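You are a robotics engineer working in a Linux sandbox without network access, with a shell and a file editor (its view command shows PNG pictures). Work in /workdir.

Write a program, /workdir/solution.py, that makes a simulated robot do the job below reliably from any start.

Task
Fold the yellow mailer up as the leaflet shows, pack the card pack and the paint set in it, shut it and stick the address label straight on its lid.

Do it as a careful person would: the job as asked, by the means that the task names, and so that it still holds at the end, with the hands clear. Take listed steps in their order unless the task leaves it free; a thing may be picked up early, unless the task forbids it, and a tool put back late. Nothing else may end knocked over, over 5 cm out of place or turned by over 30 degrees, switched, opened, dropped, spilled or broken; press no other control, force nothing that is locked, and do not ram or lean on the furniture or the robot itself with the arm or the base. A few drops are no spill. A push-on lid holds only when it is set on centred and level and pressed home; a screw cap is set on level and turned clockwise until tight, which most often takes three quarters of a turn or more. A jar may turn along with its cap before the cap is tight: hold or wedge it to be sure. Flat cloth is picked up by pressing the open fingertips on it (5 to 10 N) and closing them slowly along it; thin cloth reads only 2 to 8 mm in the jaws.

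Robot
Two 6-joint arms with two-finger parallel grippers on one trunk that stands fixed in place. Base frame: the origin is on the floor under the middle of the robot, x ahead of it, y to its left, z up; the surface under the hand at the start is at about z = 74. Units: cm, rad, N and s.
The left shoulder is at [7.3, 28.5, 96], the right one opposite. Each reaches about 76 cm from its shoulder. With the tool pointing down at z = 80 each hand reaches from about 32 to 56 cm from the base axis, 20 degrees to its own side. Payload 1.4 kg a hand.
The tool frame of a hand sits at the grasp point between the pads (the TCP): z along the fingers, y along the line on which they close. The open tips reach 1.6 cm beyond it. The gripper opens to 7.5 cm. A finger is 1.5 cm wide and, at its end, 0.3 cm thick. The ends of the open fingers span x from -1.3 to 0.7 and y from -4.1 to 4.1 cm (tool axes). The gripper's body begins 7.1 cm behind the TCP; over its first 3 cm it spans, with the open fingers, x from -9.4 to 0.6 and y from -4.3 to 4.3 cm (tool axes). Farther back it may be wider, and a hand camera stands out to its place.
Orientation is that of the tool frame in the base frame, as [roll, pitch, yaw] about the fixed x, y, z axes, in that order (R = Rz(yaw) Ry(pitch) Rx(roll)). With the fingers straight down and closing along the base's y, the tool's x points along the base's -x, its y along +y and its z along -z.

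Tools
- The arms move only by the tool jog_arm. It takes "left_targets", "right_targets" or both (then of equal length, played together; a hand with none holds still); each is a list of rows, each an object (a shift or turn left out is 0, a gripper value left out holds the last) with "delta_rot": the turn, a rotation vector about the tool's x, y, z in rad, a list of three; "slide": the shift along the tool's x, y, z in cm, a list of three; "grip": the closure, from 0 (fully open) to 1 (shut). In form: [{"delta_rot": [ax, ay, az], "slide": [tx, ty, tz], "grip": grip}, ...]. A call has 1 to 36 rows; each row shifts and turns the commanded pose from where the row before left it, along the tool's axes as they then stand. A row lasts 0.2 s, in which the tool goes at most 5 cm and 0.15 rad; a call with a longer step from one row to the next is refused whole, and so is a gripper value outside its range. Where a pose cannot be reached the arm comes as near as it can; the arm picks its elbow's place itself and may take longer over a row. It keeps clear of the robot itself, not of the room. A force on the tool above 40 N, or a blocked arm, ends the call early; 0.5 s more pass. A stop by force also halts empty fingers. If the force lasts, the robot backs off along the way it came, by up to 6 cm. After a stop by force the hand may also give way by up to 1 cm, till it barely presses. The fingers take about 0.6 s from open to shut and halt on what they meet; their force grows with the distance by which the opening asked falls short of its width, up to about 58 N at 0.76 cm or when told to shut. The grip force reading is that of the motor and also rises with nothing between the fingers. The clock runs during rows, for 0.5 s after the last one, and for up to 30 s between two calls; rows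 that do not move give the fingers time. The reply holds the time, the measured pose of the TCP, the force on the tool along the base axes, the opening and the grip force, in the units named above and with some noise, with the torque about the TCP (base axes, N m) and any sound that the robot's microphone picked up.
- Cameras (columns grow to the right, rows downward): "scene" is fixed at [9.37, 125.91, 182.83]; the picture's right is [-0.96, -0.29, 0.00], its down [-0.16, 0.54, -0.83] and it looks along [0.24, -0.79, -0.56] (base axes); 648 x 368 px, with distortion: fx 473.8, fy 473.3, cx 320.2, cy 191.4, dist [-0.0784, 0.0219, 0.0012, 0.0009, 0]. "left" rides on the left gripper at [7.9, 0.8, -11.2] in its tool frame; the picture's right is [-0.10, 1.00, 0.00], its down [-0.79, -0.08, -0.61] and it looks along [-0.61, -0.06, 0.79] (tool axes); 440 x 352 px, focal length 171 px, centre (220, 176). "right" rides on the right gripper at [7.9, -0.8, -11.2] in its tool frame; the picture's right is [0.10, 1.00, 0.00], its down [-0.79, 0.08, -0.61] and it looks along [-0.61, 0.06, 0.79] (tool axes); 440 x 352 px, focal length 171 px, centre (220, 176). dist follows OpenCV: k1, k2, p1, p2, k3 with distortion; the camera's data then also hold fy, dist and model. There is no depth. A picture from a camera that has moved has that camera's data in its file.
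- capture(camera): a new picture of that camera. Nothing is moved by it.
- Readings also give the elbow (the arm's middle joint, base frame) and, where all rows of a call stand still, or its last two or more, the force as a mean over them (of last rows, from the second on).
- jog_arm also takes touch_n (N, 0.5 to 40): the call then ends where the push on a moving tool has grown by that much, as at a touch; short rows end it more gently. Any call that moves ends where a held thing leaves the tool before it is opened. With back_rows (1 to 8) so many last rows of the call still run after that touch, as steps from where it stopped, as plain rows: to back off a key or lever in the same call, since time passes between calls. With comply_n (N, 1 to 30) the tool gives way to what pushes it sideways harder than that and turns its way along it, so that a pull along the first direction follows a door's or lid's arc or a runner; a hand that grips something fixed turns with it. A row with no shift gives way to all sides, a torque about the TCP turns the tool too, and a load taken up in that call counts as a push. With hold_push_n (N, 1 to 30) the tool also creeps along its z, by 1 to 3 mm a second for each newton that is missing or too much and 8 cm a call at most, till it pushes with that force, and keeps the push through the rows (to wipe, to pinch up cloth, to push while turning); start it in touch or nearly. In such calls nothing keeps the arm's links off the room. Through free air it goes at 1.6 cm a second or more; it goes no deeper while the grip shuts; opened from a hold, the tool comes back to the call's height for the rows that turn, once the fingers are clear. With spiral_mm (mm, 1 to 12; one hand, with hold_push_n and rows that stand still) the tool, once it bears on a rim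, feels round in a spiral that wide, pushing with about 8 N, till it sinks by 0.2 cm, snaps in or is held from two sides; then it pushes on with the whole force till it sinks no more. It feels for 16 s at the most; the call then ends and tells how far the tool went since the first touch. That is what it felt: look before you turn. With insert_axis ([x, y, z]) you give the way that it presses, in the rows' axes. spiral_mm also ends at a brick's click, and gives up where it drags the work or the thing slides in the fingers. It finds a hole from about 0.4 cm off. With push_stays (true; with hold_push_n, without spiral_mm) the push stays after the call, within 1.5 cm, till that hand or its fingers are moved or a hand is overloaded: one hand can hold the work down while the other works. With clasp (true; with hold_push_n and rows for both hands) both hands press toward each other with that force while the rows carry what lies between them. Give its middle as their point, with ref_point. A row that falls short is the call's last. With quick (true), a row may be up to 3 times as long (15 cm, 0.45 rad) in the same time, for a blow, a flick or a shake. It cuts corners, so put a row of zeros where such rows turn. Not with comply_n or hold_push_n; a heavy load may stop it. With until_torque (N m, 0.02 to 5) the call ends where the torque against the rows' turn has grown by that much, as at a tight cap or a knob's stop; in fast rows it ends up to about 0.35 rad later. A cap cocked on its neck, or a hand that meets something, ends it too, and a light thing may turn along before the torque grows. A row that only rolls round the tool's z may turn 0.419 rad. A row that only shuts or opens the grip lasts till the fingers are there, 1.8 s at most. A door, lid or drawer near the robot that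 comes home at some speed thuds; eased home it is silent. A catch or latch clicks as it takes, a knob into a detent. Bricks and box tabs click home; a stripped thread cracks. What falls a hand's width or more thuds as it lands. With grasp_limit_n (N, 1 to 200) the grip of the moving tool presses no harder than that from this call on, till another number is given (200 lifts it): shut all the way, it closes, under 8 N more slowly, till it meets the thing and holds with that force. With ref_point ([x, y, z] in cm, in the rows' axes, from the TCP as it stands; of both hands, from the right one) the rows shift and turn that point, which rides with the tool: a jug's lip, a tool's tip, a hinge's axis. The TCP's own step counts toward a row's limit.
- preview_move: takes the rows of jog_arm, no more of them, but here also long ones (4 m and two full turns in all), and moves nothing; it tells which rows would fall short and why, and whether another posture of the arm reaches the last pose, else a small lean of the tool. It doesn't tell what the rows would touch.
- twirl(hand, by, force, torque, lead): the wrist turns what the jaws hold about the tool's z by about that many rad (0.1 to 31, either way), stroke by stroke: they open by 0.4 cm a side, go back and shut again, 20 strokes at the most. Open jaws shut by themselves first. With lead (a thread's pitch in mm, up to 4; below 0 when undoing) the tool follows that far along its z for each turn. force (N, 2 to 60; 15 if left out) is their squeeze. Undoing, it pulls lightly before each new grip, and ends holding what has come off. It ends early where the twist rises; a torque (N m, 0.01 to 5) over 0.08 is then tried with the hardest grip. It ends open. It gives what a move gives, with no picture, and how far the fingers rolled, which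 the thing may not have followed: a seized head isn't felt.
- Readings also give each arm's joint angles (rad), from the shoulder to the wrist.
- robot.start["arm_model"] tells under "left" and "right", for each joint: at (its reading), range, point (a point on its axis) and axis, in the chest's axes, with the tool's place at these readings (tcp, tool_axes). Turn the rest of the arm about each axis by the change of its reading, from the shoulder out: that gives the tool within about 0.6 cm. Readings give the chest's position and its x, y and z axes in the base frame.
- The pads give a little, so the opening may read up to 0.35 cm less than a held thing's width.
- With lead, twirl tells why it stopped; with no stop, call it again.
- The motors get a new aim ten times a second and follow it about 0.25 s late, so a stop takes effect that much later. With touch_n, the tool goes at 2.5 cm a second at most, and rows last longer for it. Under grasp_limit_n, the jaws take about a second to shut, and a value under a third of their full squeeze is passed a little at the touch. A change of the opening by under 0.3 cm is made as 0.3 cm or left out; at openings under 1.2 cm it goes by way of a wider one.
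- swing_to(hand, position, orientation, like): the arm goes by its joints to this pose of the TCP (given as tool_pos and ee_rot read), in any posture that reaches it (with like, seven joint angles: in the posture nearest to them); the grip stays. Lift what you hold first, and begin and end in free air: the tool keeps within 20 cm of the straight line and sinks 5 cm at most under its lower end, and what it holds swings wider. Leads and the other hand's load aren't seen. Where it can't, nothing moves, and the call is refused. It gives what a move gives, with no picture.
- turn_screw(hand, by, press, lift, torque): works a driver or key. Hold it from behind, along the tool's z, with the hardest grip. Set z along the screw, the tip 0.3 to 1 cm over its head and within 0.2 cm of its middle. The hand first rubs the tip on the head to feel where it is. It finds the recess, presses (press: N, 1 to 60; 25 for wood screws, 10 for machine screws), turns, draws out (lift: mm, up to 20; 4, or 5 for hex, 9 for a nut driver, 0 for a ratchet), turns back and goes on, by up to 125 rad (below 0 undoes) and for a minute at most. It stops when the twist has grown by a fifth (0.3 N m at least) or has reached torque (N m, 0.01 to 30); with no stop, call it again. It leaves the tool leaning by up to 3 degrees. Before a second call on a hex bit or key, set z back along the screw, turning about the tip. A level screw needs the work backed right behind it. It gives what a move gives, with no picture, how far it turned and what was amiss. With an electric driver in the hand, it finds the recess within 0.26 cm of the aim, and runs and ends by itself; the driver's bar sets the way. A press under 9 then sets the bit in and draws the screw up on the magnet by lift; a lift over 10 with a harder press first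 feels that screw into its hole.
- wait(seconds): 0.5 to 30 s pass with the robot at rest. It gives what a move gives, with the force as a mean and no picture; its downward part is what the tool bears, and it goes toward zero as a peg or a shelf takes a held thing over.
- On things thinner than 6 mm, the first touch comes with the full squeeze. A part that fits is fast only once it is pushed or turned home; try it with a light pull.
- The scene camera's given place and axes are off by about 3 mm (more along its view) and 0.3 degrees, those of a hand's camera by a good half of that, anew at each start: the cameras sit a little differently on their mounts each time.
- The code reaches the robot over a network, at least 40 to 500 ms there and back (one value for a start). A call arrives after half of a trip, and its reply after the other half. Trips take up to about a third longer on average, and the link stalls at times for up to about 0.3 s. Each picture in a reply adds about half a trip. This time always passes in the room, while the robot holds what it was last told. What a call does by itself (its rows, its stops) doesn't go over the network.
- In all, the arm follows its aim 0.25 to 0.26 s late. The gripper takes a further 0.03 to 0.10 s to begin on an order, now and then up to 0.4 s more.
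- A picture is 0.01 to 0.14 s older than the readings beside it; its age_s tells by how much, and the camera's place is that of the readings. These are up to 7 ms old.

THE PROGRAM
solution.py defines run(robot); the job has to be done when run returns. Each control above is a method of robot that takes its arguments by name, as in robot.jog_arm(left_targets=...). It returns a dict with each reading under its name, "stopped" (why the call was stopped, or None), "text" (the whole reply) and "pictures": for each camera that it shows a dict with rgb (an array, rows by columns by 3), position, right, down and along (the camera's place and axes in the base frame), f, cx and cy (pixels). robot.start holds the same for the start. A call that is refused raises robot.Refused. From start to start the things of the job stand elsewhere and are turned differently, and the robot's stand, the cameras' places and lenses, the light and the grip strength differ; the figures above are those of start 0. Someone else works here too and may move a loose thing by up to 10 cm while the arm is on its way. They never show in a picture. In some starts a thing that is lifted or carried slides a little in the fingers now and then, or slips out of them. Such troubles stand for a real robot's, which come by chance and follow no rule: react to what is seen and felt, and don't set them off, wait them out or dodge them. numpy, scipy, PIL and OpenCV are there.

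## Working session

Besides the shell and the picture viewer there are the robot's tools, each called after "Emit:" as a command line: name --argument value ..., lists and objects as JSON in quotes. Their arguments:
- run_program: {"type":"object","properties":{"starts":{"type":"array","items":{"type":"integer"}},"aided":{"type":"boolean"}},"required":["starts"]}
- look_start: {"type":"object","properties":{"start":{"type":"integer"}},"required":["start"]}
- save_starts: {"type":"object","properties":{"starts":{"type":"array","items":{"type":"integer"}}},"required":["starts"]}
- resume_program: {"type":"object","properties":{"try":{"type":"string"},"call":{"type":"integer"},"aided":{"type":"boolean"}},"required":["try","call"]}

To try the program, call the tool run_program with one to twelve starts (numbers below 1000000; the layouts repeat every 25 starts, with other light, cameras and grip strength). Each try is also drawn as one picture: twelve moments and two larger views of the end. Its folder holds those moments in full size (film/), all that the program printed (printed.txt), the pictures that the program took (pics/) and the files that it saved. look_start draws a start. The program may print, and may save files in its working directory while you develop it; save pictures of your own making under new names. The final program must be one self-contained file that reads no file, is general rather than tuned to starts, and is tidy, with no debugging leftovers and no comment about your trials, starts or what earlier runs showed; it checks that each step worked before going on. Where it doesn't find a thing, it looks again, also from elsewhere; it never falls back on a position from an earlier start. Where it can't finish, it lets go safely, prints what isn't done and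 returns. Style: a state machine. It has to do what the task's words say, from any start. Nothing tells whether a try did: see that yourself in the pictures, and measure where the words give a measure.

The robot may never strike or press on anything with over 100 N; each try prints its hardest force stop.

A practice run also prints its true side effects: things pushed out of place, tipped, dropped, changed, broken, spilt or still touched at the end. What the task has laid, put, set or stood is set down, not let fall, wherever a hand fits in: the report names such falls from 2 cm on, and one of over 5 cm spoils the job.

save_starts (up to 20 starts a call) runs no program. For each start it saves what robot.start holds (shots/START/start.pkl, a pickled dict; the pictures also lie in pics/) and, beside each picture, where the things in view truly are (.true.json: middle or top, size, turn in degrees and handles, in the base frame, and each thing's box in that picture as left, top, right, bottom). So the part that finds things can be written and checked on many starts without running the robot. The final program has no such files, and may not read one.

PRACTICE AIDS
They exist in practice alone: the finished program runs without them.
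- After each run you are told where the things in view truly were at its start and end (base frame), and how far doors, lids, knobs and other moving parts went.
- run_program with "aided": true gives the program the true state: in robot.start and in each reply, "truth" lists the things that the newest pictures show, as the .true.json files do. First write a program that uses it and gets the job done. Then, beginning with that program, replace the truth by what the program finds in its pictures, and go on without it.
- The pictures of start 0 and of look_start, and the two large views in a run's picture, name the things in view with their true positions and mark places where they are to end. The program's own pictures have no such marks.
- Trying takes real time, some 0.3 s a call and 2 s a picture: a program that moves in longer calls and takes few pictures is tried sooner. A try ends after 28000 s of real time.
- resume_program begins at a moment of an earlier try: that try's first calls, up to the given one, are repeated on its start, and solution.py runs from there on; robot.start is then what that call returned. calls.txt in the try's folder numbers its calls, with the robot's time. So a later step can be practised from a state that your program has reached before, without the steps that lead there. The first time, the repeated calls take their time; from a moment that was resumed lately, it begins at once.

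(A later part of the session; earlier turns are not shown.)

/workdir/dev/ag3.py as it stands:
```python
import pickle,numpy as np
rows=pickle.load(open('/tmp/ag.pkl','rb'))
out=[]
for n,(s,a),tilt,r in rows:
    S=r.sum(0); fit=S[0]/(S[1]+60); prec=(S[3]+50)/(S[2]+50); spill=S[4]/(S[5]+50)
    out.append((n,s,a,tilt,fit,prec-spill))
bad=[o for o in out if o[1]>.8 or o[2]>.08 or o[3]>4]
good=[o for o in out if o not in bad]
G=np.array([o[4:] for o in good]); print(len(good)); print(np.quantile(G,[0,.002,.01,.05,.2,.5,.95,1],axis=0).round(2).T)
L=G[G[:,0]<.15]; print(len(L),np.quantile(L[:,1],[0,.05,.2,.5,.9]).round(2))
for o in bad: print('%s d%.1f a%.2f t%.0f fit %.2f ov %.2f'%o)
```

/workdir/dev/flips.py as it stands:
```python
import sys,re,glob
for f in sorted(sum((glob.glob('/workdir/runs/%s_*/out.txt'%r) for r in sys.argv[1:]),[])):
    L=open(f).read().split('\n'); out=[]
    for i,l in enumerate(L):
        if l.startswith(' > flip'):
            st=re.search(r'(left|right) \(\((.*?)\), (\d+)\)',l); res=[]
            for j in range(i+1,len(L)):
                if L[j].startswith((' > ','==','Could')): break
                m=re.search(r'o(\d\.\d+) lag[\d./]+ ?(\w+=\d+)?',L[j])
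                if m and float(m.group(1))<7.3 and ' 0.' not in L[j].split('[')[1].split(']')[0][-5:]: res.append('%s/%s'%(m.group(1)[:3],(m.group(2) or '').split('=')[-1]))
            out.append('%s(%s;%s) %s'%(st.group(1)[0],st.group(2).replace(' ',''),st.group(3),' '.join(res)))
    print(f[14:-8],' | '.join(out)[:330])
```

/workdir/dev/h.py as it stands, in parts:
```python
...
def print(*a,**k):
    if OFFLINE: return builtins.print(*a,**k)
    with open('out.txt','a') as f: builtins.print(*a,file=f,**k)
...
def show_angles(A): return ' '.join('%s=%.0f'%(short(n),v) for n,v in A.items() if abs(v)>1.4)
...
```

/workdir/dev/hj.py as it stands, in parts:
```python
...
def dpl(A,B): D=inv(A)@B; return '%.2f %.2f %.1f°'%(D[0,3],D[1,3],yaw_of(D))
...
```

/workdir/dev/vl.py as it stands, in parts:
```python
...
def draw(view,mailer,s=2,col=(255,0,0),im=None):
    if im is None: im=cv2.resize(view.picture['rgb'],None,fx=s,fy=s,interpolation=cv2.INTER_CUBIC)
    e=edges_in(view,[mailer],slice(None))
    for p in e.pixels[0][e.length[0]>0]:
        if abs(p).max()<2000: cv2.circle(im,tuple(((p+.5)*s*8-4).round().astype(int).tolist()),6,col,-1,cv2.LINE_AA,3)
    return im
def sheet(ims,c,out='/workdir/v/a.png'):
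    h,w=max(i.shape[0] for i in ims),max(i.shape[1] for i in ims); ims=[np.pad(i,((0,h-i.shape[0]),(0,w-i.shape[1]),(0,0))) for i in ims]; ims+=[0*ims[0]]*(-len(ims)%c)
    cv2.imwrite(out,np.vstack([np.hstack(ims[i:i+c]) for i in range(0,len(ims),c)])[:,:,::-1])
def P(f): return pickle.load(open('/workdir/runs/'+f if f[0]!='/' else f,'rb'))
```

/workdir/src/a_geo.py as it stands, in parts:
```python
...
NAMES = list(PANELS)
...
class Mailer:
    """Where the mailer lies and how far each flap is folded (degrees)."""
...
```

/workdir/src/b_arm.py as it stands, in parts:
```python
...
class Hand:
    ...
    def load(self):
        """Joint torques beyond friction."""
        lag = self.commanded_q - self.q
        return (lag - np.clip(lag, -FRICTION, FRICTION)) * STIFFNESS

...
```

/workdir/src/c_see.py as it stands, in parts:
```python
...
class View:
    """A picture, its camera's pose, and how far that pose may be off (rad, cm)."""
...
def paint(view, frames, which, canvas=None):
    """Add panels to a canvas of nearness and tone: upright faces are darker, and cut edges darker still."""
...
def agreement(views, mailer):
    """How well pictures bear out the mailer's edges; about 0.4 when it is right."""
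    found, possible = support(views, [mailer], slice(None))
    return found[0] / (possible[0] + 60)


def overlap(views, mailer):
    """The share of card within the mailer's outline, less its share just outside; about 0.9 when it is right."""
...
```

```bash
cd /workdir; echo "--- 102"; grep -n -B6 -A5 "Could not press" runs/077_start102/out.txt | cut -c1-210; echo "--- 106";  grep -n -B7 -A5 "Could not" runs/077_start106/out.txt | cut -c1-230; python3 dev/flips.py 077 | cut -c1-230
```

```text
--- 102
658-#711 1112s l [-0.8 -6.3 10 ] m[-0.52 0.29 -1.45] 1.3° F [0 0 -2] o2.18 a pose was out of reach
659-#712 1115s r [0.6 2.7 14.4] m[0.02 -0.27 -0.43] 0.6° F [-0 -1 -1] o0.00 
660- LOOK #714 1115s cpu0.1 fit 0.60 off 0.02 0.18 -0.6° |  | ERR  
661-== CK 714 press the label down t=1115 Ri=92 Rr=87 Rfe=90 Ro=90 fr=89 Lfe=90 Rbe=90 Lo=90 Lr=90 Rw=89 ba=91 Li=89 Lbe=90 Lw=94 li=91 tu=88
662- > press the label on right yaw -90 tilt 11 cost 0.3 k2 Rw/finger0:5.4 trunk/link8:6.5
663-#715 1117s l [-1.2 -6.6 14.6] m[37.55 -1.82 -4.9 ] 67.9° F [0 1 -1] o2.18 a pose was out of reach
664:Could not press the label down: a pose was out of reach.
665-#716 1121s r [19.8 -15 19.7] m[0.17 -0.02 0.2 ] 0.2° F [0 0 -1] o0.00 
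666-#717 1124s l [-38.5 -4.7 19.4] m[0.23 0.02 -0.09] 0.7° F [1 1 1] o0.00 
667- LOOK #719 1124s cpu0.2 fit 0.69 off -0.01 -0.07 0.7° |  | ERR  
668-== CK 719 make room to finish t=1124 Ri=92 Rr=87 Rfe=90 Ro=90 fr=89 Lfe=90 Rbe=90 Lo=90 Lr=90 Rw=89 ba=91 Li=89 Lbe=90 Lw=94 li=91 tu=88
669-== CK 719 press the label down t=1124 Ri=92 Rr=87 Rfe=90 Ro=90 fr=89 Lfe=90 Rbe=90 Lo=90 Lr=90 Rw=89 ba=91 Li=89 Lbe=90 Lw=94 li=91 tu=88
--- 106
322-#363 583s r [10.3 6.8 4.1] m[-0.01 -0.07 -0.05] 0.4° F [-0 0 1] o0.20 
323-#365 587s r [10.3 3.2 3.4] m[-0.1 -0.16 0.05] 0.5° F [-0 -1 6] o0.20 
324-#366 590s r [10.2 6.2 4.2] m[-0.18 -0.13 -0.03] 0.7° F [-0 -3 2] o0.20 ba=44 
325-#367 592s r [10.1 6 4.2] m[-0.23 -0.3 -0.02] 0.7° F [-1 -2 0] o3.00 ba=39 
326-#368 593s r [13 4.8 10 ] m[-0.14 -0.33 -0.55] 1.0° F [-1 0 -1] o3.00 
327- LOOK #370 593s cpu0.9 fit 0.27 off -0.03 0.26 -0.1° | fr=89 Rbe=62 Ri=68 Lfe=87 Lbe=89 Lo=48 Li=16 | ERR  
328-  best [ 2.5  2.7  2.5 -0.5  1.4] right ((0, -30, 1), 2.8, 58.8, (ba=95)) table/cam:-0.5 Rfe/body:0.6
329:Could not raise the back wall: no room to pinch a flap.
330-#371 596s l [-4.6 -6.1 4.1] m[0 0.07 -0 ] 0.2° F [-0 1 0] o3.00 fr=82 
331-#372 598s l [-6.5 -6.3 10.6] m[-0.05 -0.08 -0.3 ] 0.3° F [-0 0 -2] o3.00 
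332-#373 601s l [-38.3 -2.1 19.4] m[-0 0.01 -0.02] 0.4° F [1 3 0] o0.00 
333-#374 603s r [19.5 -14 19.4] m[-0.16 0.01 -0.06] 0.1° F [-0 2 1] o0.00 
334- LOOK #376 603s cpu1.4 fit 0.46 off 0.33 -0.07 0.4° | fr=82 Rfe=-6 Rbe=62 Ri=68 Li=16 | ERR  ?Rbe13 ?Lfe10 
--
358-#398 646s r [9.6 7.3 4.1] m[0.13 0.26 -0.22] 0.5° F [1 7 0] o0.20 Rbe=79 
359-#400 650s r [9.6 3.2 3.8] m[0.09 0.06 0.4 ] 0.9° F [1 -3 9] o0.20 
360-#401 654s r [10.6 6.7 4.2] m[0.05 0.36 0 ] 1.2° F [-1 -6 2] o0.20 Rbe=59 ba=46 
361-#402 656s r [10.5 6.5 4.2] m[-0.02 0.12 0.05] 0.5° F [-2 -1 -0] o3.00 ba=41 
362-#403 657s r [13.7 5.1 9.8] m[0.03 -0.19 -0.51] 0.8° F [0 -0 -2] o3.00 
363- LOOK #405 657s cpu1.0 fit 0.28 off 0.01 0.26 0.0° | fr=89 Rbe=59 Ri=68 Lfe=87 Lbe=88 Lo=48 Li=16 | ERR  
364-  best [ 1.6  2.1  1.6 -0.4  1.5] right ((0, -30, 1), 2.8, 55.2, (ba=95)) table/cam:-0.4 Rfe/body:0.8
365:Could not raise the back wall: no room to pinch a flap.
366-#406 660s l [-4.8 -6 3.8] m[0.12 0.05 0.03] 0.2° F [-1 -0 -0] o3.02 fr=82 
367-#407 662s l [-6.8 -6.1 10.2] m[-0.09 -0.07 -0.28] 0.5° F [-0 -1 -1] o3.02 
368-#408 665s l [-38.5 -2.3 19.5] m[0.06 0.04 0.05] 0.4° F [1 3 0] o0.00 
369-#409 667s r [19.6 -13.7 19.4] m[-0.01 -0.08 -0.05] 0.3° F [1 2 1] o0.00 
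370- LOOK #411 667s cpu1.7 fit 0.39 off 0.30 -0.10 0.4° | fr=82 Rfe=-6 Rbe=59 Ri=68 Li=16 | ERR  ?Rbe11 ?Lfe10 
077_start100 r(-4.5,-12,-1;48) 5.6/52 | r(0,12,1;48) 4.9/52 | r(0,-12,-1;48) 5.0/52 | r(2,12,1;48) 5.7/52 | r(-2,-12,-1;48) 5.7/52
077_start101 r(-4.5,-12,-1;42) 5.6/47 | r(0,25,1;48) 5.0/52 | l(1,-25,-1;48) 4.9/53 | r(2,12,1;48) 5.5/52 | l(-2,-25,-1;48) 5.7/50
077_start102 r(-4.5,-25,-1;48) 4.5/ 4.3/ 4.2/7 4.4/0 | l(0,-25,-1;48) 5.8/51 | r(-4.5,-12,1;42) 5.6/55 | r(0,12,1;48) 5.0/52 | r(0,-12,-1;48) 4.9/52 | r(2,12,1;48) 5.7/51
077_start103 r(1,12,1;48) 5.0/52 | r(-7,-12,-1;48) 5.6/53 | r(0,-25,-1;48)  | r(2,12,1;48) 5.7/52 | l(-2,-12,-1;48) 5.7/53
077_start104 r(4.5,-12,-1;48) 5.2/52 | l(0,25,1;48)  | l(1,-25,-1;48) 4.9/52 | r(-2,12,1;48) 4.4/54 4.4/51 4.3/ 4.3/43 | r(2,12,1;48) 5.7/53 | l(-2,-12,-1;48) 5.7/52
077_start105 r(-4.5,-12,-1;42) 5.6/46 5.4/60 | r(0,12,1;48) 5.0/53 | r(-1,-12,-1;48) 5.0/51 | r(2,12,1;48) 6.1/53 | r(-2,-12,-1;48) 5.7/52
077_start106 r(-7,12,-1;42) 5.6/47 | r(1,12,1;48) 5.0/52 | r(1,-25,-1;48)  | r(2,12,1;48) 5.7/53 | r(-2,-12,-1;48) 5.7/52
077_start107 l(4.5,25,1;48) 4.5/13 5.2/72 | r(0,12,1;48) 5.0/53 | r(0,-12,-1;48) 4.9/53 | r(2,12,1;48) 5.7/52 | r(0,-12,-1;48) 5.1/52
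077_start96 r(-4.5,-25,-1;48) 4.3/3 4.4/1 5.6/54 | l(-1,25,1;48)  | l(-1,-12,-1;48) 4.9/52 | l(2,12,1;48)  | l(-2,-12,-1;48) 5.7/53
077_start97 l(7,25,1;48) 5.6/53 | r(1,12,1;48) 5.0/53 | r(-1,-12,-1;48) 5.0/51 | r(0,12,1;48) 5.4/52 | r(-2,-12,-1;48) 5.7/52
077_start98 r(1,12,1;48) 5.0/53 4.6/54 | l(4.5,25,1;48) 4.3/2 4.3/ 5.6/54 | r(-1,-12,-1;48) 4.9/53 | r(2,12,1;48) 5.7/52 | r(0,-12,-1;48) 5.4/51
077_start99 r(-4.5,-12,-1;48) 5.6/52 | l(0,25,1;48)  | l(1,-25,-1;48) 5.0/51 | l(2,12,1;48) 5.7/52 | l(-2,-12,-1;48) 6.1/53
```

```bash
cd /workdir; sed -n 546,575p runs/077_start96/out.txt | cut -c1-200; ls runs/077_start96 | grep -v pkl; sed -n 583,590p runs/077_start96/calls.txt | cut -c1-300; cat dev/h.py | head -90
```

```text
#591 1094s r [33.9 19 11.3] m[0 0.04 -0.27] 0.5° F [0 6 1] o0.99 |box 0.5 -0.1 -0.1 -2° t0 
#592 1096s r [37.7 -4 19.8] m[0.16 0.2 0.32] 0.9° F [1 3 2] o0.00 |box 0.5 -0.1 -0.1 -2° t0 
 LOOK #594 1096s cpu0.2 fit 0.37 off -0.09 0.03 -0.4° |  | ERR  
 NOTICE #594 label True true 50.5 39.4 -77 z81.5 off 0.11 -0.14 -0.1° dz0.0 in box frame -33.36 9.17 18.6°
 NOTICE #594 paint set True true 59.8 -19.2 -104 z75.1 off -0.69 0.13 1.9° dz0.0 in box frame 24.05 24.08 -8.4°
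== CK 594 make room to pack t=1096 fr=90 Lfe=90 Rfe=90 Lo=90 Lr=89 Li=90 Ro=90 ba=89 Rr=91 Lbe=90 Ri=89 Rbe=90
 EFFORTS 38 7 -96: 0.6
== CK 594 pack the paint set t=1096 fr=90 Lfe=90 Rfe=90 Lo=90 Lr=89 Li=90 Ro=90 ba=89 Rr=91 Lbe=90 Ri=89 Rbe=90
 NOTICE #594 paint set True true 59.8 -19.2 -104 z75.1 off -0.69 0.13 1.9° dz0.0 in box frame 24.05 24.08 -8.4°
 > take the paint set right (xy 1.1 -0.0 yaw -0 tilt 34, xy -1.1 0.0 yaw 180 tilt 34) cost 2.2 k3 Lr/finger7:0.7 table/cam:5.4
#595 1101s r [25.7 24.1 7.5] m[0 -0.06 0.44] 0.8° F [0 -1 -0] o7.51 
 LOOK #597 1101s cpu0.2 fit 0.42 off -0.26 0.06 0.1° |  | ERR  
 NOTICE #597 paint set True true 59.8 -19.2 -104 z75.1 off -0.65 -0.05 0.4° dz0.0 in box frame 24.07 24.06 -8.4°
#598 1104s r [23.9 23.9 4.4] m[-0.05 -0.05 0.2 ] 0.2° F [1 -5 0] o7.51 
#599 1105s r [23.8 24.1 4.4] m[-0.14 0.19 0.14] 0.7° F [1 -2 0] o7.51 
#600 1106s r [23.8 24.1 4.3] m[-0.12 0.14 0.05] 0.4° F [0 1 1] o7.51 
#601 1107s r [24 24 4.1] m[0.05 0.03 -0.09] 0.2° F [1 -5 1] o7.51 
#602 1109s r [24 23.9 1.7] m[0.08 -0.05 -0.05] 0.2° F [1 -3 2] o7.51 
 tab nan nan #603 jaws 0.00>4.93 grip 30 Fz 2  
#605 1114s r [24.1 23.7 4.1] m[0.21 -0.23 -1.09] 1.1° F [-1 3 -1] o4.93 
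#606 1123s r [-3.5 -3.4 9.9] m[0.01 -0.13 -0.07] 0.3° F [-0 1 0] o4.93 
 LOOK #608 1123s cpu0.1 fit 0.18 off 0.01 0.19 0.6° |  | ERR  
#609 1125s r [-3.3 -0.3 8.9] m[0.19 -0.18 -0.08] 0.7° F [1 -1 -1] o4.93 
#610 1127s r [-3.4 0.5 3.4] m[0.09 -0.2 -0.06] 0.6° F [-0 -1 2] o4.93 
#611 1128s r [-3.5 0.6 3.3] m[0.02 -0.08 -0.13] 0.4° F [1 -0 0] o4.93 
#612 1130s r [-3.4 0.6 0.8] m[0.07 -0.13 -0.17] 0.3° F [1 0 3] o4.93 
 tab nan nan #613 jaws 5.83>5.86 grip 0 Fz 4  
#614 1134s r [-3.5 -3.4 10.3] m[-0.01 -0.16 -0.46] 0.2° F [0 1 -2] o5.83 |box -0.2 -0.3 -0.1 -2° t0 
 LOOK #616 1134s cpu0.1 fit 0.29 off 0.02 0.16 0.8° |  | ERR  
 NOTICE #616 paint set False true 38.6 10.5 175 z74.3 off 0.10 0.03 -179.2° dz0.0 in box frame -3.25 0.23 -88.3°
calls.txt
film
film.png
out.txt
pics
printed.txt
solution.py
583 1077.5 s wait
584 1078.8 s jog_arm
585 1082.0 s jog_arm
586 1084.2 s jog_arm
587 1085.3 s jog_arm
588 1086.4 s jog_arm
589 1089.3 s jog_arm
590 1090.8 s jog_arm


# ======================= dev harness
import builtins, os, pickle, sys, types
np.set_printoptions(precision=2, suppress=True, linewidth=170)
OFFLINE='/runs/' not in os.getcwd()
START=0 if OFFLINE else int(os.getcwd().split('start')[-1]); VAR=START//25
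def print(*a,**k):
    if OFFLINE: return builtins.print(*a,**k)
    with open('out.txt','a') as f: builtins.print(*a,file=f,**k)
TN={'front wall':'front','back wall':'back','lid':'lid','tuck flap':'tuck'}
for _s,_w in((1,'right'),(-1,'left')):
    for _a,_b in(('front ear','front ear'),('back ear','back ear'),('lid wing','wing'),('outer wall','outer'),('wall top','rim'),('inner wall','inner')): TN[_w+' '+_a]=(_b,_s)
def short(n): return n[:2] if isinstance(n,str) else 'LR'[n[1]>0]+''.join(w[0] for w in n[0].split())
def show_angles(A): return ' '.join('%s=%.0f'%(short(n),v) for n,v in A.items() if abs(v)>1.4)
class Spy:
    "counts calls, keeps the newest truth, logs"
    def __init__(s,robot,n=0):
        s.robot=robot; s.n=n; s.start=robot.start; s.Refused=robot.Refused; s.truth={}; s.job=None; s.fresh={}; s.time=0; s.note(robot.start)
    def note(s,r):
        s.last=r; s.time=r.get('time',s.time); s.fresh={t['name']:t for t in r.get('truth',[])}; s.truth.update(s.fresh); s.stamp={**s.__dict__.get('stamp',{}),**dict.fromkeys(s.fresh,s.n)}
    def __getattr__(s,name):
        f=getattr(s.robot,name)
        def g(**k):
            r=f(**k); s.n+=1; s.note(r)
            for l in r['text'].split('\n'):
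                if any(w in l for w in ('lick','sound','thud','heard')): print('  SOUND #%d'%s.n,l[:100])
            return r
        return g
    def angles(s,fresh=False): return {TN[n[14:]]:t['now'] for n,t in (s.fresh if fresh else s.truth).items() if 'now' in t and n[14:] in TN}
    def mailer(s):
        t=s.truth['yellow mailer']; m=Mailer(flat_pose(*t['centre'][:2],t['yaw']),s.angles())
        P=[(TN[n[14:]],u['centre']) for n,u in s.fresh.items() if 'now' in u]
        if len(P)>3 and t['tilt']<2:
            c=lambda n:np.r_[(PANELS[n][3].min(0)+PANELS[n][3].max(0))/2,.15]
            L=np.array([apply(inv(m.place)@m.frames[NAMES.index(n)],c(n)) for n,_ in P])[:,:2]; W=np.array([p for _,p in P])[:,:2]
            L=L-L.mean(0); W=W-W.mean(0); yaw=np.degrees(np.arctan2((L[:,0]*W[:,1]-L[:,1]*W[:,0]).sum(),(L*W).sum()))
            m=m.but({'place':flat_pose(*t['centre'][:2],t['yaw']+np.clip(wrap(yaw-t['yaw']),-.5,.5))})
        return m
_play=Arms.play
VERBOSE=True; OBS=True
def _logged(self,paths,**o):
    stop=_play(self,paths,**o); sp=self.robot; r=sp.last
    if VERBOSE or stop:
        B=self.mailer.place; out='#%d %.0fs'%(sp.n,sp.time)
        for h in paths:
            M=h.pose; W=paths[h][-1].pose
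            out+=' %s %s miss %s %.1f° F %s o%.2f'%(h.name[0],apply(inv(B)@M,(0,0,TIP)).round(1),(B[:3,:3].T@(apply(M,(0,0,TIP))-apply(W,(0,0,TIP)))).round(2),np.degrees(distance(M,W)[1]),(B[:3,:3].T@r[h.name+'_wrist_force']).round(),h.opening)
            d=distance(h.commanded,h.read)
            if d[0]>3: out+=' lag%.1f/%.2f'%d
        extra=[l for l in r['text'].split('\n') if not l.startswith(('left','right','chest','time','truth','stopped')) or 'short' in l]
        A=sp.angles(True); old=getattr(self,'_shown',{}); ch={n:v for n,v in A.items() if abs(v-old.get(n,0))>1.5}; self._shown={**old,**ch}
        out+=' '+' '.join('%s=%.0f'%(short(n),v) for n,v in ch.items())
        t=sp.fresh.get('yellow mailer')
        if t:
            D=inv(B)@getattr(self,'G',np.eye(4))@flat_pose(*t['centre'][:2],t['yaw'],t['centre'][2]-.15)
            if np.linalg.norm(D[:3,3])>.35 or abs(yaw_of(D))>1.5 or t['tilt']>1: out+=' |box %.1f %.1f %.1f %.0f° t%.0f'%(*D[:3,3],yaw_of(D),t['tilt'])
        print(' '.join(out.split()).replace(' miss ',' m').replace('. ',' ').replace('.]',']').replace('[ ','['),(stop or '')[:75])
    return stop
Arms.play=_logged
def _register():
    m=types.ModuleType('sol'); sys.modules['sol']=m
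    for k,v in list(globals().items()):
        if isinstance(v,type) and v.__module__ in(__name__,'sol'): v.__module__='sol'; setattr(m,k,v)
def checkpoint(job,tag=''):
    if OFFLINE: return
    _register(); sp=job.robot; keep=job.views; job.robot=None; job.views=job.views[-2:]
    pickle.dump((job,sp.truth,tag),open('ck_%d.pkl'%sp.n,'wb')); job.robot=sp; job.views=keep
    print('== CK %d %s t=%.0f'%(sp.n,tag,sp.time),show_angles(sp.angles()))
def restore(robot,run,n):
    _register(); job,tr,tag=pickle.load(open('/workdir/runs/%s/ck_%d.pkl'%(run,n),'rb')); job.robot=Spy(robot,n); job.robot.truth={**tr,**job.robot.truth}; return job,tag
def next_variant():
    "successive runs take successive entries of dev/queue"
    q=open('/workdir/dev/queue').read().split(); open('/workdir/dev/queue','w').write(' '.join(q[1:])); print('VARIANT',q[0]); return q[0]

_wait=Arms.wait
def _lw(self,seconds):
    _wait(self,seconds); r=self.robot.last
    if not OFFLINE and (r['stopped'] or 'measured' in r['text'] or 'back' in r['text'].split('truth')[0]): print(' WAITSTOP #%d'%self.robot.n,r['stopped'],'|',' '.join(l for l in r['text'].split('\n') if not l.startswith(('left','right','chest','time','truth')))[:200])
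Arms.wait=_lw
_jaws=Arms.jaws
def _lj(self,hand,o,**k):
    _jaws(self,hand,o,**k); sp=self.robot; r=sp.last
    if OFFLINE: return
    A=sp.angles(True); old=getattr(self,'_shown',{}); ch={n:v for n,v in A.items() if abs(v-old.get(n,0))>1.5}; self._shown={**old,**ch}
    s_=-hand.side; o_,m_,i_=(A.get((n,s_),np.nan) for n in('outer','rim','inner')); tab=' tab %.2f %.2f '%(9.32+6.12*cosd(o_)+.67*cosd(o_+m_)+6.19*cosd(o_+m_+i_),.15+6.12*sind(o_)+.67*sind(o_+m_)+6.19*sind(o_+m_+i_)-.15*abs(cosd(o_+m_+i_)))
    print(tab+'#%d jaws %.2f>%.2f grip %.0f Fz %.0f'%(sp.n,o,hand.opening,r[hand.name+'_finger_force'],r[hand.name+'_wrist_force'][2]),' '.join('%s=%.0f'%(short(n),v) for n,v in ch.items()),(r['stopped'] or '')[:70])
Arms.jaws=_lj
```

```bash
cd /workdir; ls runs/077_start96/film; cat runs/077_start96/printed.txt | head; sed -n 520,531p runs/077_start96/out.txt | cut -c1-200; grep -c "out of reach" runs/07[5-7]_*/out.txt | grep -v ":0" | tr '\n' ' '; grep -h "out of reach" runs/07[5-7]_*/out.txt | grep '^#' | cut -c1-130 | awk '{print}' | head -50
```

```text
00_0s.png
01_33s.png
02_87s.png
03_139s.png
04_227s.png
05_319s.png
06_490s.png
07_676s.png
08_835s.png
09_983s.png
10_1212s.png
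11_1383s.png
END None
#568 1053s r [3.1 0.4 3.6] m[0.13 -0.33 -0.05] 0.9° F [-0 0 1] o5.60 
#569 1054s r [2.9 0.5 3.6] m[-0.1 -0.2 -0.05] 0.8° F [3 -1 1] o5.60 
#570 1055s r [3.1 0.5 3.4] m[0.05 -0.2 -0.24] 0.6° F [2 -2 -0] o5.60 
#571 1056s r [2.9 0.8 3.6] m[-0.1 0.11 -0.03] 0.2° F [-3 1 -2] o5.60 
#572 1058s r [3.1 0.6 1.1] m[0.09 -0.1 -0.08] 0.1° F [3 -1 3] o5.60 
 tab 8.57 0.08 #573 jaws 6.50>6.50 grip 0 Fz 2  
#574 1062s r [2.4 -3.1 10.4] m[-0.04 0.07 -0.55] 0.4° F [-1 1 -1] o6.50 
 LOOK #576 1062s cpu0.1 fit 0.32 off -0.04 0.12 0.3° |  | ERR  
== CK 576 pack the paint set t=1062 fr=90 Lfe=90 Rfe=90 Lo=90 Lr=89 Li=90 Ro=90 ba=89 Rr=91 Lbe=90 Ri=89 Rbe=90
 NOTICE #576 paint set True true 54.7 -24.2 -92 z75.1 off 0.09 0.51 0.4° dz0.0 in box frame 29.57 19.42 3.5°
 > take the paint set right (xy 1.1 -0.0 yaw -0 tilt 34, xy -1.1 0.0 yaw 180 tilt 34) cost 2.1 k3 Lr/finger7:0.7 table/cam:5.4
#577 1069s r [32.3 19.4 6.2] m[0.09 -0.43 -0.89] 0.5° F [0 -2 -0] o7.51 
runs/075_start75/out.txt:1 runs/075_start76/out.txt:1 runs/075_start78/out.txt:1 runs/075_start82/out.txt:1 runs/075_start86/out.txt:1 runs/076_start85/out.txt:1 runs/076_start87/out.txt:1 runs/076_start91/out.txt:1 runs/076_start94/out.txt:1 runs/077_start101/out.txt:1 runs/077_start102/out.txt:4 runs/077_start104/out.txt:1 runs/077_start96/out.txt:2 #797 1282s l [-0.5 -6.1 10.3] m[-0.22 -0.21 -1.07] 0.8° F [-1 1 -0] o2.17 a pose was out of reach
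#414 630s r [13.1 -2.4 7.3] m[-2.14 3.88 -3.87] 1.9° F [-1 2 -2] o5.52 a pose was out of reach
#635 1104s r [9.3 -3.4 4.5] m[0.06 0.47 -4.38] 0.4° F [-2 1 -1] o3.44 |box 0.3 -0.4 -0.1 0° t0 a pose was out of reach
#670 1148s r [11.2 -2.9 6.9] m[-0.11 0.14 -6.43] 2.3° F [-1 1 -0] o5.50 a pose was out of reach
#571 843s r [11.9 0.1 8.4] m[-0.49 0.77 -6.32] 1.3° F [-0 1 -0] o5.51 a pose was out of reach
#346 623s r [-21.2 -1.3 8.9] m[-2.2 2.19 -1.36] 7.1° F [2 -1 1] o3.03 |box -1.4 0.6 0.0 0° t0 a pose was out of reach
#467 917s r [11.5 -0.1 7.6] m[-0.14 0.55 -6.74] 2.0° F [-2 0 -1] o5.52 a pose was out of reach
#826 1252s l [-0.6 -6.2 10.4] m[-0.26 -0.1 -1.06] 0.5° F [-0 1 -2] o2.16 a pose was out of reach
#489 781s l [-11.5 -1.8 8.8] m[1.38 3.29 -3.17] 1.6° F [-1 1 -2] o5.53 a pose was out of reach
#654 980s l [-0.5 -6.2 9.6] m[-0.22 0.17 -1.92] 0.7° F [-0 1 -1] o2.24 a pose was out of reach
#273 442s r [-20.1 -1.4 7.3] m[-1.16 2.09 -2.88] 5.1° F [3 -2 0] o3.01 |box 0.4 -0.3 0.0 -1° t0 a pose was out of reach
#711 1112s l [-0.8 -6.3 10 ] m[-0.52 0.29 -1.45] 1.3° F [0 0 -2] o2.18 a pose was out of reach
#715 1117s l [-1.2 -6.6 14.6] m[37.55 -1.82 -4.9 ] 67.9° F [0 1 -1] o2.18 a pose was out of reach
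#461 828s l [-12.2 -3.3 8.8] m[1.42 2.68 -3.48] 1.8° F [2 2 -1] o7.50 a pose was out of reach
#585 1082s r [24.5 22.6 28.8] m[27.99 25.85 18.86] 84.2° F [0 1 -1] o4.90 |box 0.5 -0.1 -0.1 -2° t0 a pose was out of reach
```

```bash
cd /workdir; sed -n 1,175p src/a_geo.py
```

```text
from collections import Counter, namedtuple
from contextlib import suppress
from copy import deepcopy
from functools import cached_property, partial
from itertools import product

import cv2
import numpy as np
from scipy.ndimage import grey_erosion, map_coordinates
from scipy.optimize import least_squares
from scipy.spatial.distance import cdist
from scipy.spatial.transform import Rotation

# ---------------------------------------------------------------- geometry

X, Y, Z = np.eye(3)
TABLE = 74.0


def vec(*values):
    return np.array(values, float)


def unit(v):
    return np.asarray(v, float) / np.linalg.norm(v)


def sind(deg):
    return np.sin(np.radians(deg))


def cosd(deg):
    return np.cos(np.radians(deg))


def wrap(deg, period=360):
    return (deg + period / 2) % period - period / 2


def turn(axis, deg):
    """Rotation matrix about an axis."""
    x, y, z = unit(axis)
    K = np.array([[0, -z, y], [z, 0, -x], [-y, x, 0]])
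    return np.eye(3) + sind(deg) * K + (1 - cosd(deg)) * K @ K


def rot(axis, angle):
    """Rotation matrices about a coordinate axis (0, 1 or 2), for any array of angles."""
    i, j = (axis + 1) % 3, (axis + 2) % 3
    R = np.zeros(np.shape(angle) + (3, 3))
    R[..., axis, axis] = 1
    R[..., i, i] = R[..., j, j] = np.cos(angle)
    R[..., j, i] = np.sin(angle)
    R[..., i, j] = -R[..., j, i]
    return R


def pose(R=None, p=(0, 0, 0)):
    M = np.zeros(np.shape(p)[:-1] + (4, 4))
    M[..., :3, :3] = np.eye(3) if R is None else R
    M[..., :3, 3], M[..., 3, 3] = p, 1
    return M


def flat_pose(x, y, yaw, z=TABLE):
    return pose(rot(2, np.radians(yaw)), np.stack([x, y, z + 0 * x], -1))


def yaw_of(M):
    return np.degrees(np.arctan2(M[1, 0], M[0, 0]))


def twist(x):
    """Pose from a rotation vector and a shift."""
    return pose(Rotation.from_rotvec(x[:3]).as_matrix(), x[3:6])


def inv(M):
    return pose(M[:3, :3].T, -M[:3, :3].T @ M[:3, 3])


def apply(M, points):
    """Move points by a pose, or sets of points by a stack of poses."""
    shift = M[:3, 3] if M.ndim == 2 else M[..., None, :3, 3]
    return np.asarray(points, float) @ M[..., :3, :3].swapaxes(-1, -2) + shift


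def shifted(M, by):
    return pose(None, by) @ M


def back_off(M, by):
    return M @ pose(None, (0, 0, -by))


def rotvec(R):
    return Rotation.from_matrix(R).as_rotvec()


def camera_of(picture):
    return pose(np.column_stack([picture['right'], picture['down'], picture['along']]), picture['position'])


def distance(A, B):
    """Shift (cm) and turn (rad) between two poses."""
    cosine = (np.sum(A[:3, :3] * B[:3, :3]) - 1) / 2
    return np.linalg.norm(A[:3, 3] - B[:3, 3]), np.arccos(np.clip(cosine, -1, 1))


def blend(A, B, t):
    step = rotvec(A[:3, :3].T @ B[:3, :3])
    return pose(A[:3, :3] @ Rotation.from_rotvec(step * t).as_matrix(),
                A[:3, 3] * (1 - t) + B[:3, 3] * t)


def aim(z, x):
    """Tool orientation with the fingers along z and the camera side toward x."""
    z = unit(z)
    x = unit(x - z * np.dot(x, z))
    return np.column_stack([x, np.cross(z, x), z])


def tip_at(R, point, side=0.0):
    """Tool pose with a fingertip, `side` cm off the middle, at a point."""
    return pose(R, np.asarray(point, float) - R @ vec(0, side, TIP))


# ---------------------------------------------------------------- arm model

TIP = 1.6
OPEN = 7.5
LIMITS = np.array([[-2.58, 3.02], [-1.536, 2.06], [0.035, 3.054],
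                   [-1.536, 1.536], [0.035, 3.107], [-2.06, 2.06]])
STIFFNESS = vec(80, 80, 80, 10, 10, 10)
FRICTION = np.radians([0.15, 0.5, 0.35, 0.3, 0.28, 0.33])
FLANGE = np.array([[0, 0, 1], [0, 1, 0], [-1, 0, 0.0]])
HAND = vec(16.63, 0, -4.4)
UPPER, FORE, WRIST = 26.4, vec(24.5, 0, 6), 7.4


def chain(side, q):
    """Tool poses, joint places and joint axes; side is +1 (left) or -1."""
    q = np.moveaxis(q, -1, 0)
    R = rot(2, -side * q[0])
    root = vec(6, 30 * side, 96) + 0 * R[..., 0]
    shoulder, across, vertical = root + 2 * R[..., 0], R[..., 1], R[..., 2]
    R = R @ rot(1, q[1])
    elbow = shoulder + UPPER * R[..., 2]
    R = R @ rot(1, q[2] - np.pi / 2)
    pitch = elbow + R @ FORE
    R = R @ rot(1, q[3])
    wrist, up = pitch + WRIST * R[..., 0], R[..., 2]
    R = R @ rot(2, side * (q[4] - np.pi / 2)) @ rot(0, -side * q[5])
    places = np.stack([root, shoulder, elbow, pitch, wrist, wrist], -2)
    axes = np.stack([-side * vertical, across, across, across, side * up, -side * R[..., 0]], -2)
    return pose(R @ FLANGE, wrist + R @ HAND), places, axes


def inverse(side, M):
    """Joint angles for tool poses, and by how much the arm is short of full stretch."""
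    R = M[..., :3, :3] @ FLANGE.T
    x, y, z = np.moveaxis(M[..., :3, 3] - R @ HAND - vec(6, 30 * side, 96), -1, 0)
    bearing = np.arctan2(y, x)
    L = rot(2, -bearing) @ R
    yaw, pitch = np.arcsin(np.clip(L[..., 1, 0], -1, 1)), np.arctan2(-L[..., 2, 0], L[..., 0, 0])
    N = rot(2, -yaw) @ rot(1, -pitch) @ L
    out, up = np.hypot(x, y) - 2 - WRIST * np.cos(pitch), z + WRIST * np.sin(pitch)
    fore, reach = np.hypot(FORE[0], FORE[2]), np.hypot(out, up)
    bend = np.arccos(np.clip((reach ** 2 - UPPER ** 2 - fore ** 2) / (2 * UPPER * fore), -1, 1))
    q1 = np.arctan2(out, up) - np.arctan2(fore * np.sin(bend), UPPER + fore * np.cos(bend))
    q2 = bend + np.arctan2(FORE[2], FORE[0])
    q = np.stack([-side * bearing, q1, q2, pitch - q1 - q2 + np.pi / 2,
                  side * yaw + np.pi / 2, -side * np.arctan2(N[..., 2, 1], N[..., 1, 1])], -1)
    return q, UPPER + fore - reach
```

```bash
cd /workdir/dev; cat ag.py; cat vl.py | head -40; cat sl.py
```

```text
from vl import *
rows=[]
for f in sorted(glob.glob('/workdir/runs/07[56]_*/look_*.pkl')):
    d=P(f)
    views=[]
    for pic,cam,dk,cl,db in zip(d['pics'],d['cams'],d['dark'],d['clear'],d['doubts']):
        v=View(pic,cam,db); v.dark=dk.astype(np.float32); v.clear=cl.astype(np.float32); views.append(v)
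    got=Mailer(*d['got']); T=Mailer(*d['true'])
    snap(views,got,np.full(len(NAMES),1.),0.02,(8,5,4))
    r=[]
    for v in views:
        fo,po=support([v],[got],slice(None)); seen,card,clear=v.halves
        cov=paint(v,got.frames,np.ones(len(NAMES),bool))[0]>0
        near=cv2.dilate(cov.astype(np.uint8),np.ones((21,21)))>0
        r.append((fo[0],po[0],(cov*clear).sum(),(cov*clear*card).sum(),((near&~cov)*clear*card).sum(),((near&~cov)*clear).sum(),np.linalg.norm(apply(got.frames,CORNERS).reshape(-1,3)-v.camera[:3,3],axis=1).min()))
    rows.append((f[14:-4],distance(got.place,T.place),d['tilt'],np.array(r)))
pickle.dump(rows,open('/tmp/ag.pkl','wb'))
import glob,time
from off import *
g=load('dev/h.py','dev/hj.py'); globals().update({k:v for k,v in g.items() if not k.startswith('__')})
def draw(view,mailer,s=2,col=(255,0,0),im=None):
    if im is None: im=cv2.resize(view.picture['rgb'],None,fx=s,fy=s,interpolation=cv2.INTER_CUBIC)
    e=edges_in(view,[mailer],slice(None))
    for p in e.pixels[0][e.length[0]>0]:
        if abs(p).max()<2000: cv2.circle(im,tuple(((p+.5)*s*8-4).round().astype(int).tolist()),6,col,-1,cv2.LINE_AA,3)
    return im
def sheet(ims,c,out='/workdir/v/a.png'):
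    h,w=max(i.shape[0] for i in ims),max(i.shape[1] for i in ims); ims=[np.pad(i,((0,h-i.shape[0]),(0,w-i.shape[1]),(0,0))) for i in ims]; ims+=[0*ims[0]]*(-len(ims)%c)
    cv2.imwrite(out,np.vstack([np.hstack(ims[i:i+c]) for i in range(0,len(ims),c)])[:,:,::-1])
def P(f): return pickle.load(open('/workdir/runs/'+f if f[0]!='/' else f,'rb'))
from vl import *
ims=[]
for f in sys.argv[1:]:
    run,n=f.split(':'); d=P('%s/look_%04d.pkl'%(run,int(n)))
    for pic,cam in zip(d['pics'],d['cams']):
        v=View(pic,cam); im=draw(v,Mailer(*d['true']),2,(0,0,255)); ims.append(draw(v,Mailer(*d['got']),2,(255,0,0),im))
sheet(ims,2)
```

```bash
cd /workdir/dev; sed -i "s/07\[56\]_/077_/" ag.py; timeout 560 python3 ag.py; python3 ag3.py | head -20; python3 - <<'E'
import pickle,numpy as np
rows=pickle.load(open('/tmp/ag.pkl','rb')); out=[]
for n,(s,a),tilt,r in rows:
    S=r.sum(0); out.append(((S[3]+50)/(S[2]+50)-S[4]/(S[5]+50),n,r[:,2:].round().tolist()))
for o in sorted(out)[:6]: print(o)
E
python3 sl.py 077_start107:359
```

```text
1013
[[-0.64 -0.51 -0.26 -0.1   0.14  0.37  0.61  0.74]
 [ 0.74  0.75  0.8   0.85  0.9   0.94  0.97  0.98]]
207 [0.77 0.85 0.89 0.92 0.94]
077_start100/look_0556 d0.8 a0.00 t0 fit -0.02 ov 0.93
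077_start100/look_0576 d0.8 a0.00 t0 fit 0.32 ov 0.91
077_start102/look_0623 d1.3 a0.02 t0 fit -0.25 ov 0.82
077_start104/look_0690 d1.0 a0.00 t0 fit -0.03 ov 0.90
077_start105/look_0540 d0.9 a0.01 t0 fit -0.02 ov 0.91
077_start105/look_0560 d1.0 a0.00 t0 fit 0.45 ov 0.90
077_start106/look_0659 d1.0 a0.01 t0 fit -0.04 ov 0.89
077_start106/look_0691 d1.1 a0.00 t0 fit 0.15 ov 0.90
077_start107/look_0580 d0.9 a0.00 t0 fit -0.09 ov 0.94
077_start107/look_0608 d0.8 a0.00 t0 fit 0.25 ov 0.88
077_start96/look_0642 d0.9 a0.00 t0 fit -0.03 ov 0.90
077_start97/look_0585 d0.9 a0.12 t0 fit -0.21 ov 0.86
077_start97/look_0587 d0.6 a0.09 t0 fit -0.10 ov 0.85
077_start97/look_0597 d1.1 a0.01 t0 fit -0.02 ov 0.61
(np.float64(0.607006159069015), '077_start97/look_0597', [[10532.0, 10299.0, 763.0, 923.0, 6.0], [6803.0, 6408.0, 490.0, 2538.0, 14.0]])
(np.float64(0.7390009032711237), '077_start102/look_0734', [[278.0, 193.0, 0.0, 1172.0, 45.0], [417.0, 307.0, 0.0, 1352.0, 34.0]])
(np.float64(0.7480142927859937), '077_start102/look_0719', [[287.0, 197.0, 0.0, 1171.0, 45.0], [406.0, 308.0, 0.0, 1341.0, 34.0]])
(np.float64(0.7508619964454709), '077_start106/look_0777', [[231.0, 168.0, 0.0, 1073.0, 43.0], [288.0, 209.0, 0.0, 1180.0, 36.0]])
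(np.float64(0.7571203546708447), '077_start101/look_0673', [[224.0, 166.0, 0.0, 1154.0, 39.0], [230.0, 166.0, 0.0, 886.0, 40.0]])
(np.float64(0.7672015933869092), '077_start97/look_0589', [[11268.0, 11049.0, 546.0, 590.0, 6.0], [4800.0, 2342.0, 2.0, 2139.0, 10.0], [5750.0, 5494.0, 115.0, 1669.0, 17.0], [4330.0, 3842.0, 2.0, 2062.0, 15.0]])
```

View /workdir/v/a.png

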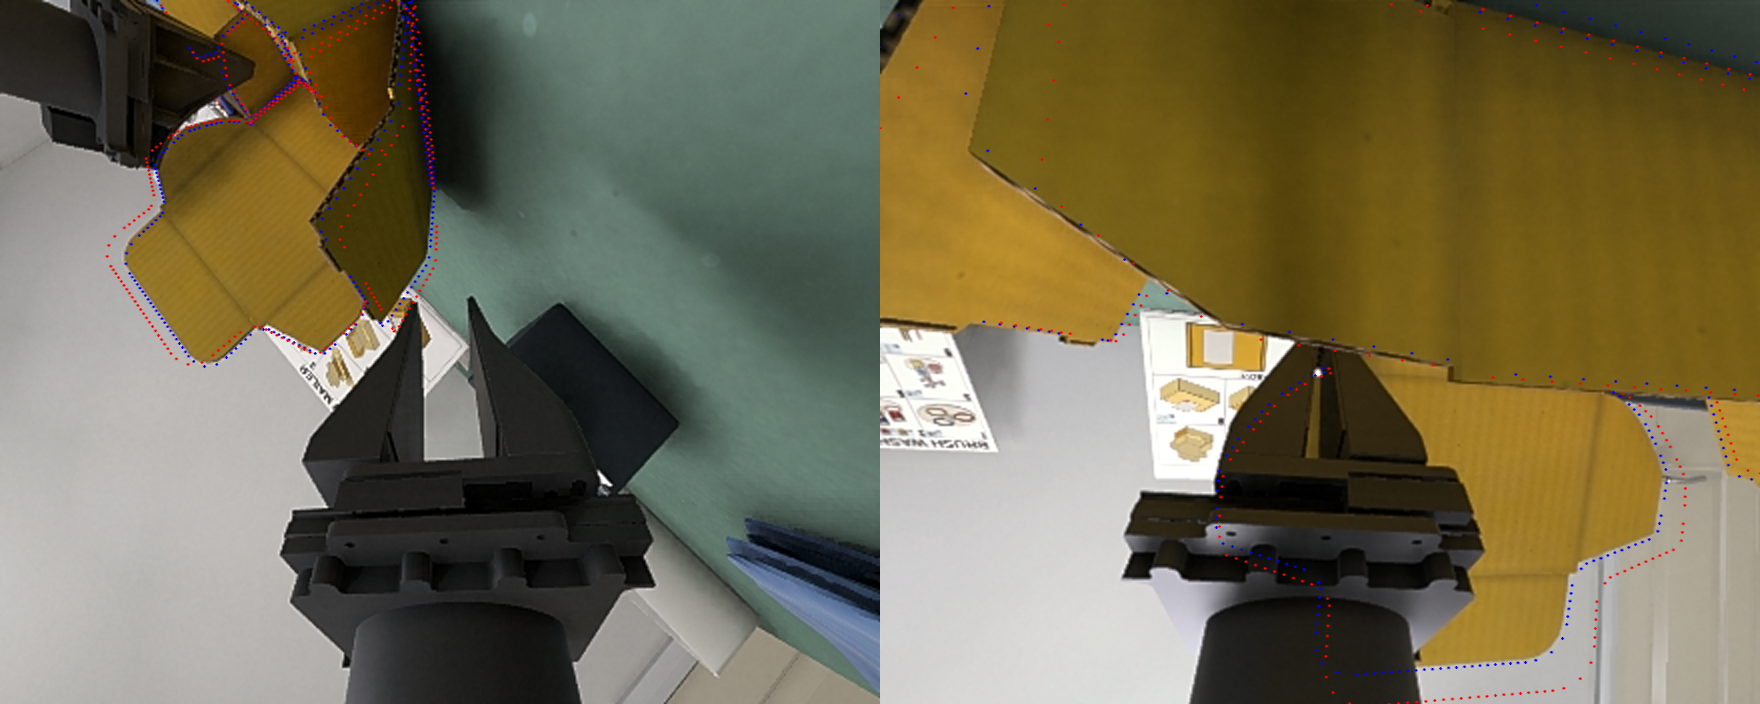

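```bash
cd /workdir/dev; cat > t107.py <<'E'
from vl import *
for f in sys.argv[1:]:
    run,n=f.split(':'); d=P('%s/look_%04d.pkl'%(run,int(n)))
    views=[]
    for pic,cam,dk,cl,db in zip(d['pics'],d['cams'],d['dark'],d['clear'],d['doubts']):
        v=View(pic,cam,db); v.dark=dk.astype(np.float32); v.clear=cl.astype(np.float32); views.append(v)
    prior=Mailer(*d['prior']); T=Mailer(*d['true'])
    m,_=_track(views,prior,Mailer(prior.place,d['former']),d['spreads'])
    print(dpl(T.place,m.place),show_angles(m.angles),'|',show_angles(T.angles),agreement(views,m),overlap(views,m),[overlap([v],m) for v in views])
    for v in views:
        _,card,clear=v.halves; cov=paint(v,m.frames,np.ones(len(NAMES),bool))[0]>0; near=cv2.dilate(cov.astype(np.uint8),np.ones((21,21)))>0
        print((cov*clear).sum(),(cov*clear*card).sum(),((near&~cov)*clear*card).sum(),((near&~cov)*clear).sum())
    sheet([draw(v,m,1) for v in views],2)
E
python3 t107.py 077_start107:359
```

```text
Traceback (most recent call last):
  File "/workdir/dev/t107.py", line 8, in <module>
    m,_=_track(views,prior,Mailer(prior.place,d['former']),d['spreads'])
        ^^^^^^
NameError: name '_track' is not defined. Did you mean: 'track'?
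```

```bash
cd /workdir/dev; sed -i 's/m,_=_track/m,_=track/' t107.py; python3 t107.py 077_start107:359; grep -n "LOOK #359" ../runs/077_start107/out.txt
```

```text
0.42 0.07 0.1° fr=83 ba=5 li=3 Rfe=-9 Rbe=105 Ri=67 Lfe=87 Lbe=89 Lo=44 Li=30 | fr=83 ba=84 Rfe=-7 Rbe=85 Ri=68 Lfe=86 Lbe=89 Lo=46 Li=28 -0.14899158247500058 0.4960772187661313 [np.float64(0.32950830375495355), np.float64(0.5787055320856058)]
2716.25 2459.213 994.29144 1671.5
18796.75 18508.979 1085.712 2624.0
313: LOOK #359 590s cpu2.7 fit -0.15 -0.14 off -0.24 0.18 0.3° | fr=83 ba=84 Rfe=-7 Rbe=85 Ri=68 Lo=46 Li=28 | ERR  
```

```bash
cd /workdir; python3 - <<'E'
import re,glob
n=0
for f in sorted(glob.glob('runs/077_*/out.txt')):
    st=''
    for l in open(f):
        if l.startswith('== CK'): st=' '.join(l.split('t=')[0].split()[3:])
        if l.startswith(' LOOK'):
            n+=1
            e=[m for m in re.findall(r'(\w+) (-?\d+)>(-?\d+)\((-?\d+)\)',l.split('ERR')[1]) if abs(int(m[2])-int(m[3]))>14]
            if e: print(f[9:17],l.split()[1],st,e)
print(n)
E
```

```text
start101 #594 fold the tuck flap [('Rw', '101', '106', '89')]
start102 #623 fold the right wing [('Rw', '93', '100', '85')]
start102 #640 fold the left wing [('Rw', '95', '100', '84')]
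start102 #645 fold the tuck flap [('Rw', '100', '104', '84')]
start102 #657 fold the tuck flap [('Rw', '104', '104', '84')]
start103 #667 shut the lid [('Lw', '88', '73', '89')]
start104 #690 fold the left wing [('Rw', '105', '105', '90')]
start105 #550 fold the left wing [('Rw', '89', '101', '86')]
start105 #555 fold the left wing [('Rw', '101', '102', '86')]
start105 #560 fold the left wing [('Rw', '102', '102', '85')]
start106 #259 fold the first ears in [('fr', '75', '56', '73')]
start106 #264 fold the first ears in [('fr', '56', '50', '73')]
start106 #664 fold the right wing [('Rw', '93', '89', '46')]
start106 #666 fold the right wing [('Rw', '93', '84', '46')]
start96/ #689 shut the lid [('tu', '90', '114', '88')]
start97/ #585 fold the right wing [('Rw', '93', '92', '19')]
start97/ #653 shut the lid [('Lw', '96', '72', '94')]
start98/ #608 fold the left wing [('Rw', '106', '106', '91')]
start98/ #613 fold the left wing [('Rw', '106', '106', '90')]
start98/ #618 fold the tuck flap [('Rw', '106', '109', '90')]
start99/ #241 stand the front wall up [('Li', '81', '86', '70')]
1027
```

```bash
cd /workdir; for d in runs/077_*; do echo -n "${d#runs/077_}: "; grep "== CK.*press the label" $d/out.txt | tail -1 | grep -o -E "(Rw|Lw|tu|li|fr|ba)=[0-9]+" | sort | tr '\n' ' '; echo; done; W=190 dev/part 077_start97 "CK.*fold the right wing" | head -40
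```

```text
start100: Lw=91 Rw=89 ba=91 fr=89 li=91 tu=88 
start101: Lw=94 Rw=89 ba=91 fr=89 li=91 tu=88 
start102: Lw=94 Rw=89 ba=91 fr=89 li=91 tu=88 
start103: Lw=89 Rw=96 ba=91 fr=89 li=91 tu=88 
start104: Lw=95 Rw=90 ba=91 fr=89 li=91 tu=88 
start105: Lw=91 Rw=89 ba=91 fr=89 li=91 tu=88 
start106: Lw=93 Rw=89 ba=91 fr=89 li=91 tu=88 
start107: Lw=94 Rw=91 ba=91 fr=89 li=91 tu=88 
start96: Lw=90 Rw=90 ba=91 fr=89 li=91 tu=88 
start97: Lw=94 Rw=89 ba=91 fr=89 li=91 tu=88 
start98: Lw=91 Rw=90 ba=91 fr=89 li=91 tu=88 
start99: Lw=95 Rw=90 ba=91 fr=89 li=91 tu=88 
== CK 571 fold the right wing t=862 Lfe=90 Li=87 Lr=92 Lo=90 fr=90 Lbe=90 ba=89 Rfe=90 Ro=90 Rr=88 Ri=91 Rbe=90
 > sweep a flap round right ((0.6/0.0, 0, -60), (1, 4), 156) cost 2.3 k5 li/finger1:1.7 trunk/link8:6.5
  best [-1.1 -1.5 -1.5 -1.5 -1.5] left xy -8.8 0.3 yaw -90 tilt 55 other:-1.5 fr/finger7:1.5
 > hold the mailer down left xy -8.8 2.2 yaw -90 tilt 48 cost 0.8 k1 li/finger12:2.1 table/cam:3.7
#572 r [26.7 -11.7 19.5] F1,3,1 o0.12 
#573 l [-8.7 1.1 9.1] F1,1,-1 o3.04 
 LOOK #575 fit 0.10 off 0.25 0.04 0.5° |  | ERR  
#576 l [-8.9 3.1 2.5] F-1,-2,2 o3.04 
#577 l [-8.6 3.2 1.9] F-2,-3,18 o1.33 
 > sweep a flap round right ((0.2/0.4, 0, -90), (1, 4), 156) cost 2.3 k5 tu/body:1.4 j6:2.4
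#578 r [11.7 9.1 16.8] F1,1,1 o0.00 
 LOOK #580 fit 0.22 off -0.10 0.05 -0.2° |  | ERR  
#581 r [5.2 8.3 13.4] F3,-3,0 o0.00 Rw=19 li=5 ba=91 Rr=88 b -0.1 0.0 0.5 1° t3 
#583 r [9.6 2.5 17.1] F-1,0,-1 o0.00 b 0.5 -1.3 -0.1 -7° 
 LOOK #585 fit -0.23 off 0.55 -0.74 -6.6° | li=6 Rw=19 | ERR Rw 93>92(19) ?Rw9 
#586 r [18.8 1.7 12.2] F-1,2,-0 o0.00 li=0 b -0.6 0.7 -0.1 7° 
 LOOK #587 fit -0.09 off 0.26 -0.51 -5.2° | Rw=19 | ERR  ?Rw25 
#588 r [18.2 9.2 12.7] F1,-4,-0 o0.00 b -0.3 0.5 -0.1 5° 
 LOOK #589 fit 0.06 0.07 off 0.27 0.16 -0.6° | Rw=19 | ERR  ?Rw14 
 > sweep a flap round right ((0.4/0.2, 0, -90), (1, 4), 156) cost 2.3 k5 li/finger1:1.5 j6:1.5
 > sweep a flap round right ((0.4/0.2, 0, -90), (1, 4), 156) cost 2.3 k5 li/finger1:1.5 j6:1.5
#590 r [12.6 7.4 16.6] F-2,2,0 o0.00 
 LOOK #592 fit 0.00 off 0.08 -0.24 1.5° | Rw=19 | ERR Rw 25>28(19) 
#593 r [4.4 6.6 12.5] F2,-3,-0 o0.00 Rw=170 li=-7 ba=88 b -0.1 0.4 -0.1 -1° 
#595 r [9.5 1.8 17.5] F0,-2,-2 o0.00 Rw=93 ba=89 li=-1 b -0.1 0.4 -0.1 -1° 
 LOOK #597 fit 0.18 off 0.18 1.07 0.4° | Rw=93 | ERR  
#598 l [-9.6 -0.2 8.9] F0,-0,-1 o2.96 b -0.3 -1.1 -0.1 -1° 
== CK 598 fold the left wing t=912 Lfe=90 Li=86 Lr=94 Lo=90 fr=90 Lbe=90 ba=89 Rfe=90 Ro=90 Rr=88 Ri=92 Rbe=90 Rw=93
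```

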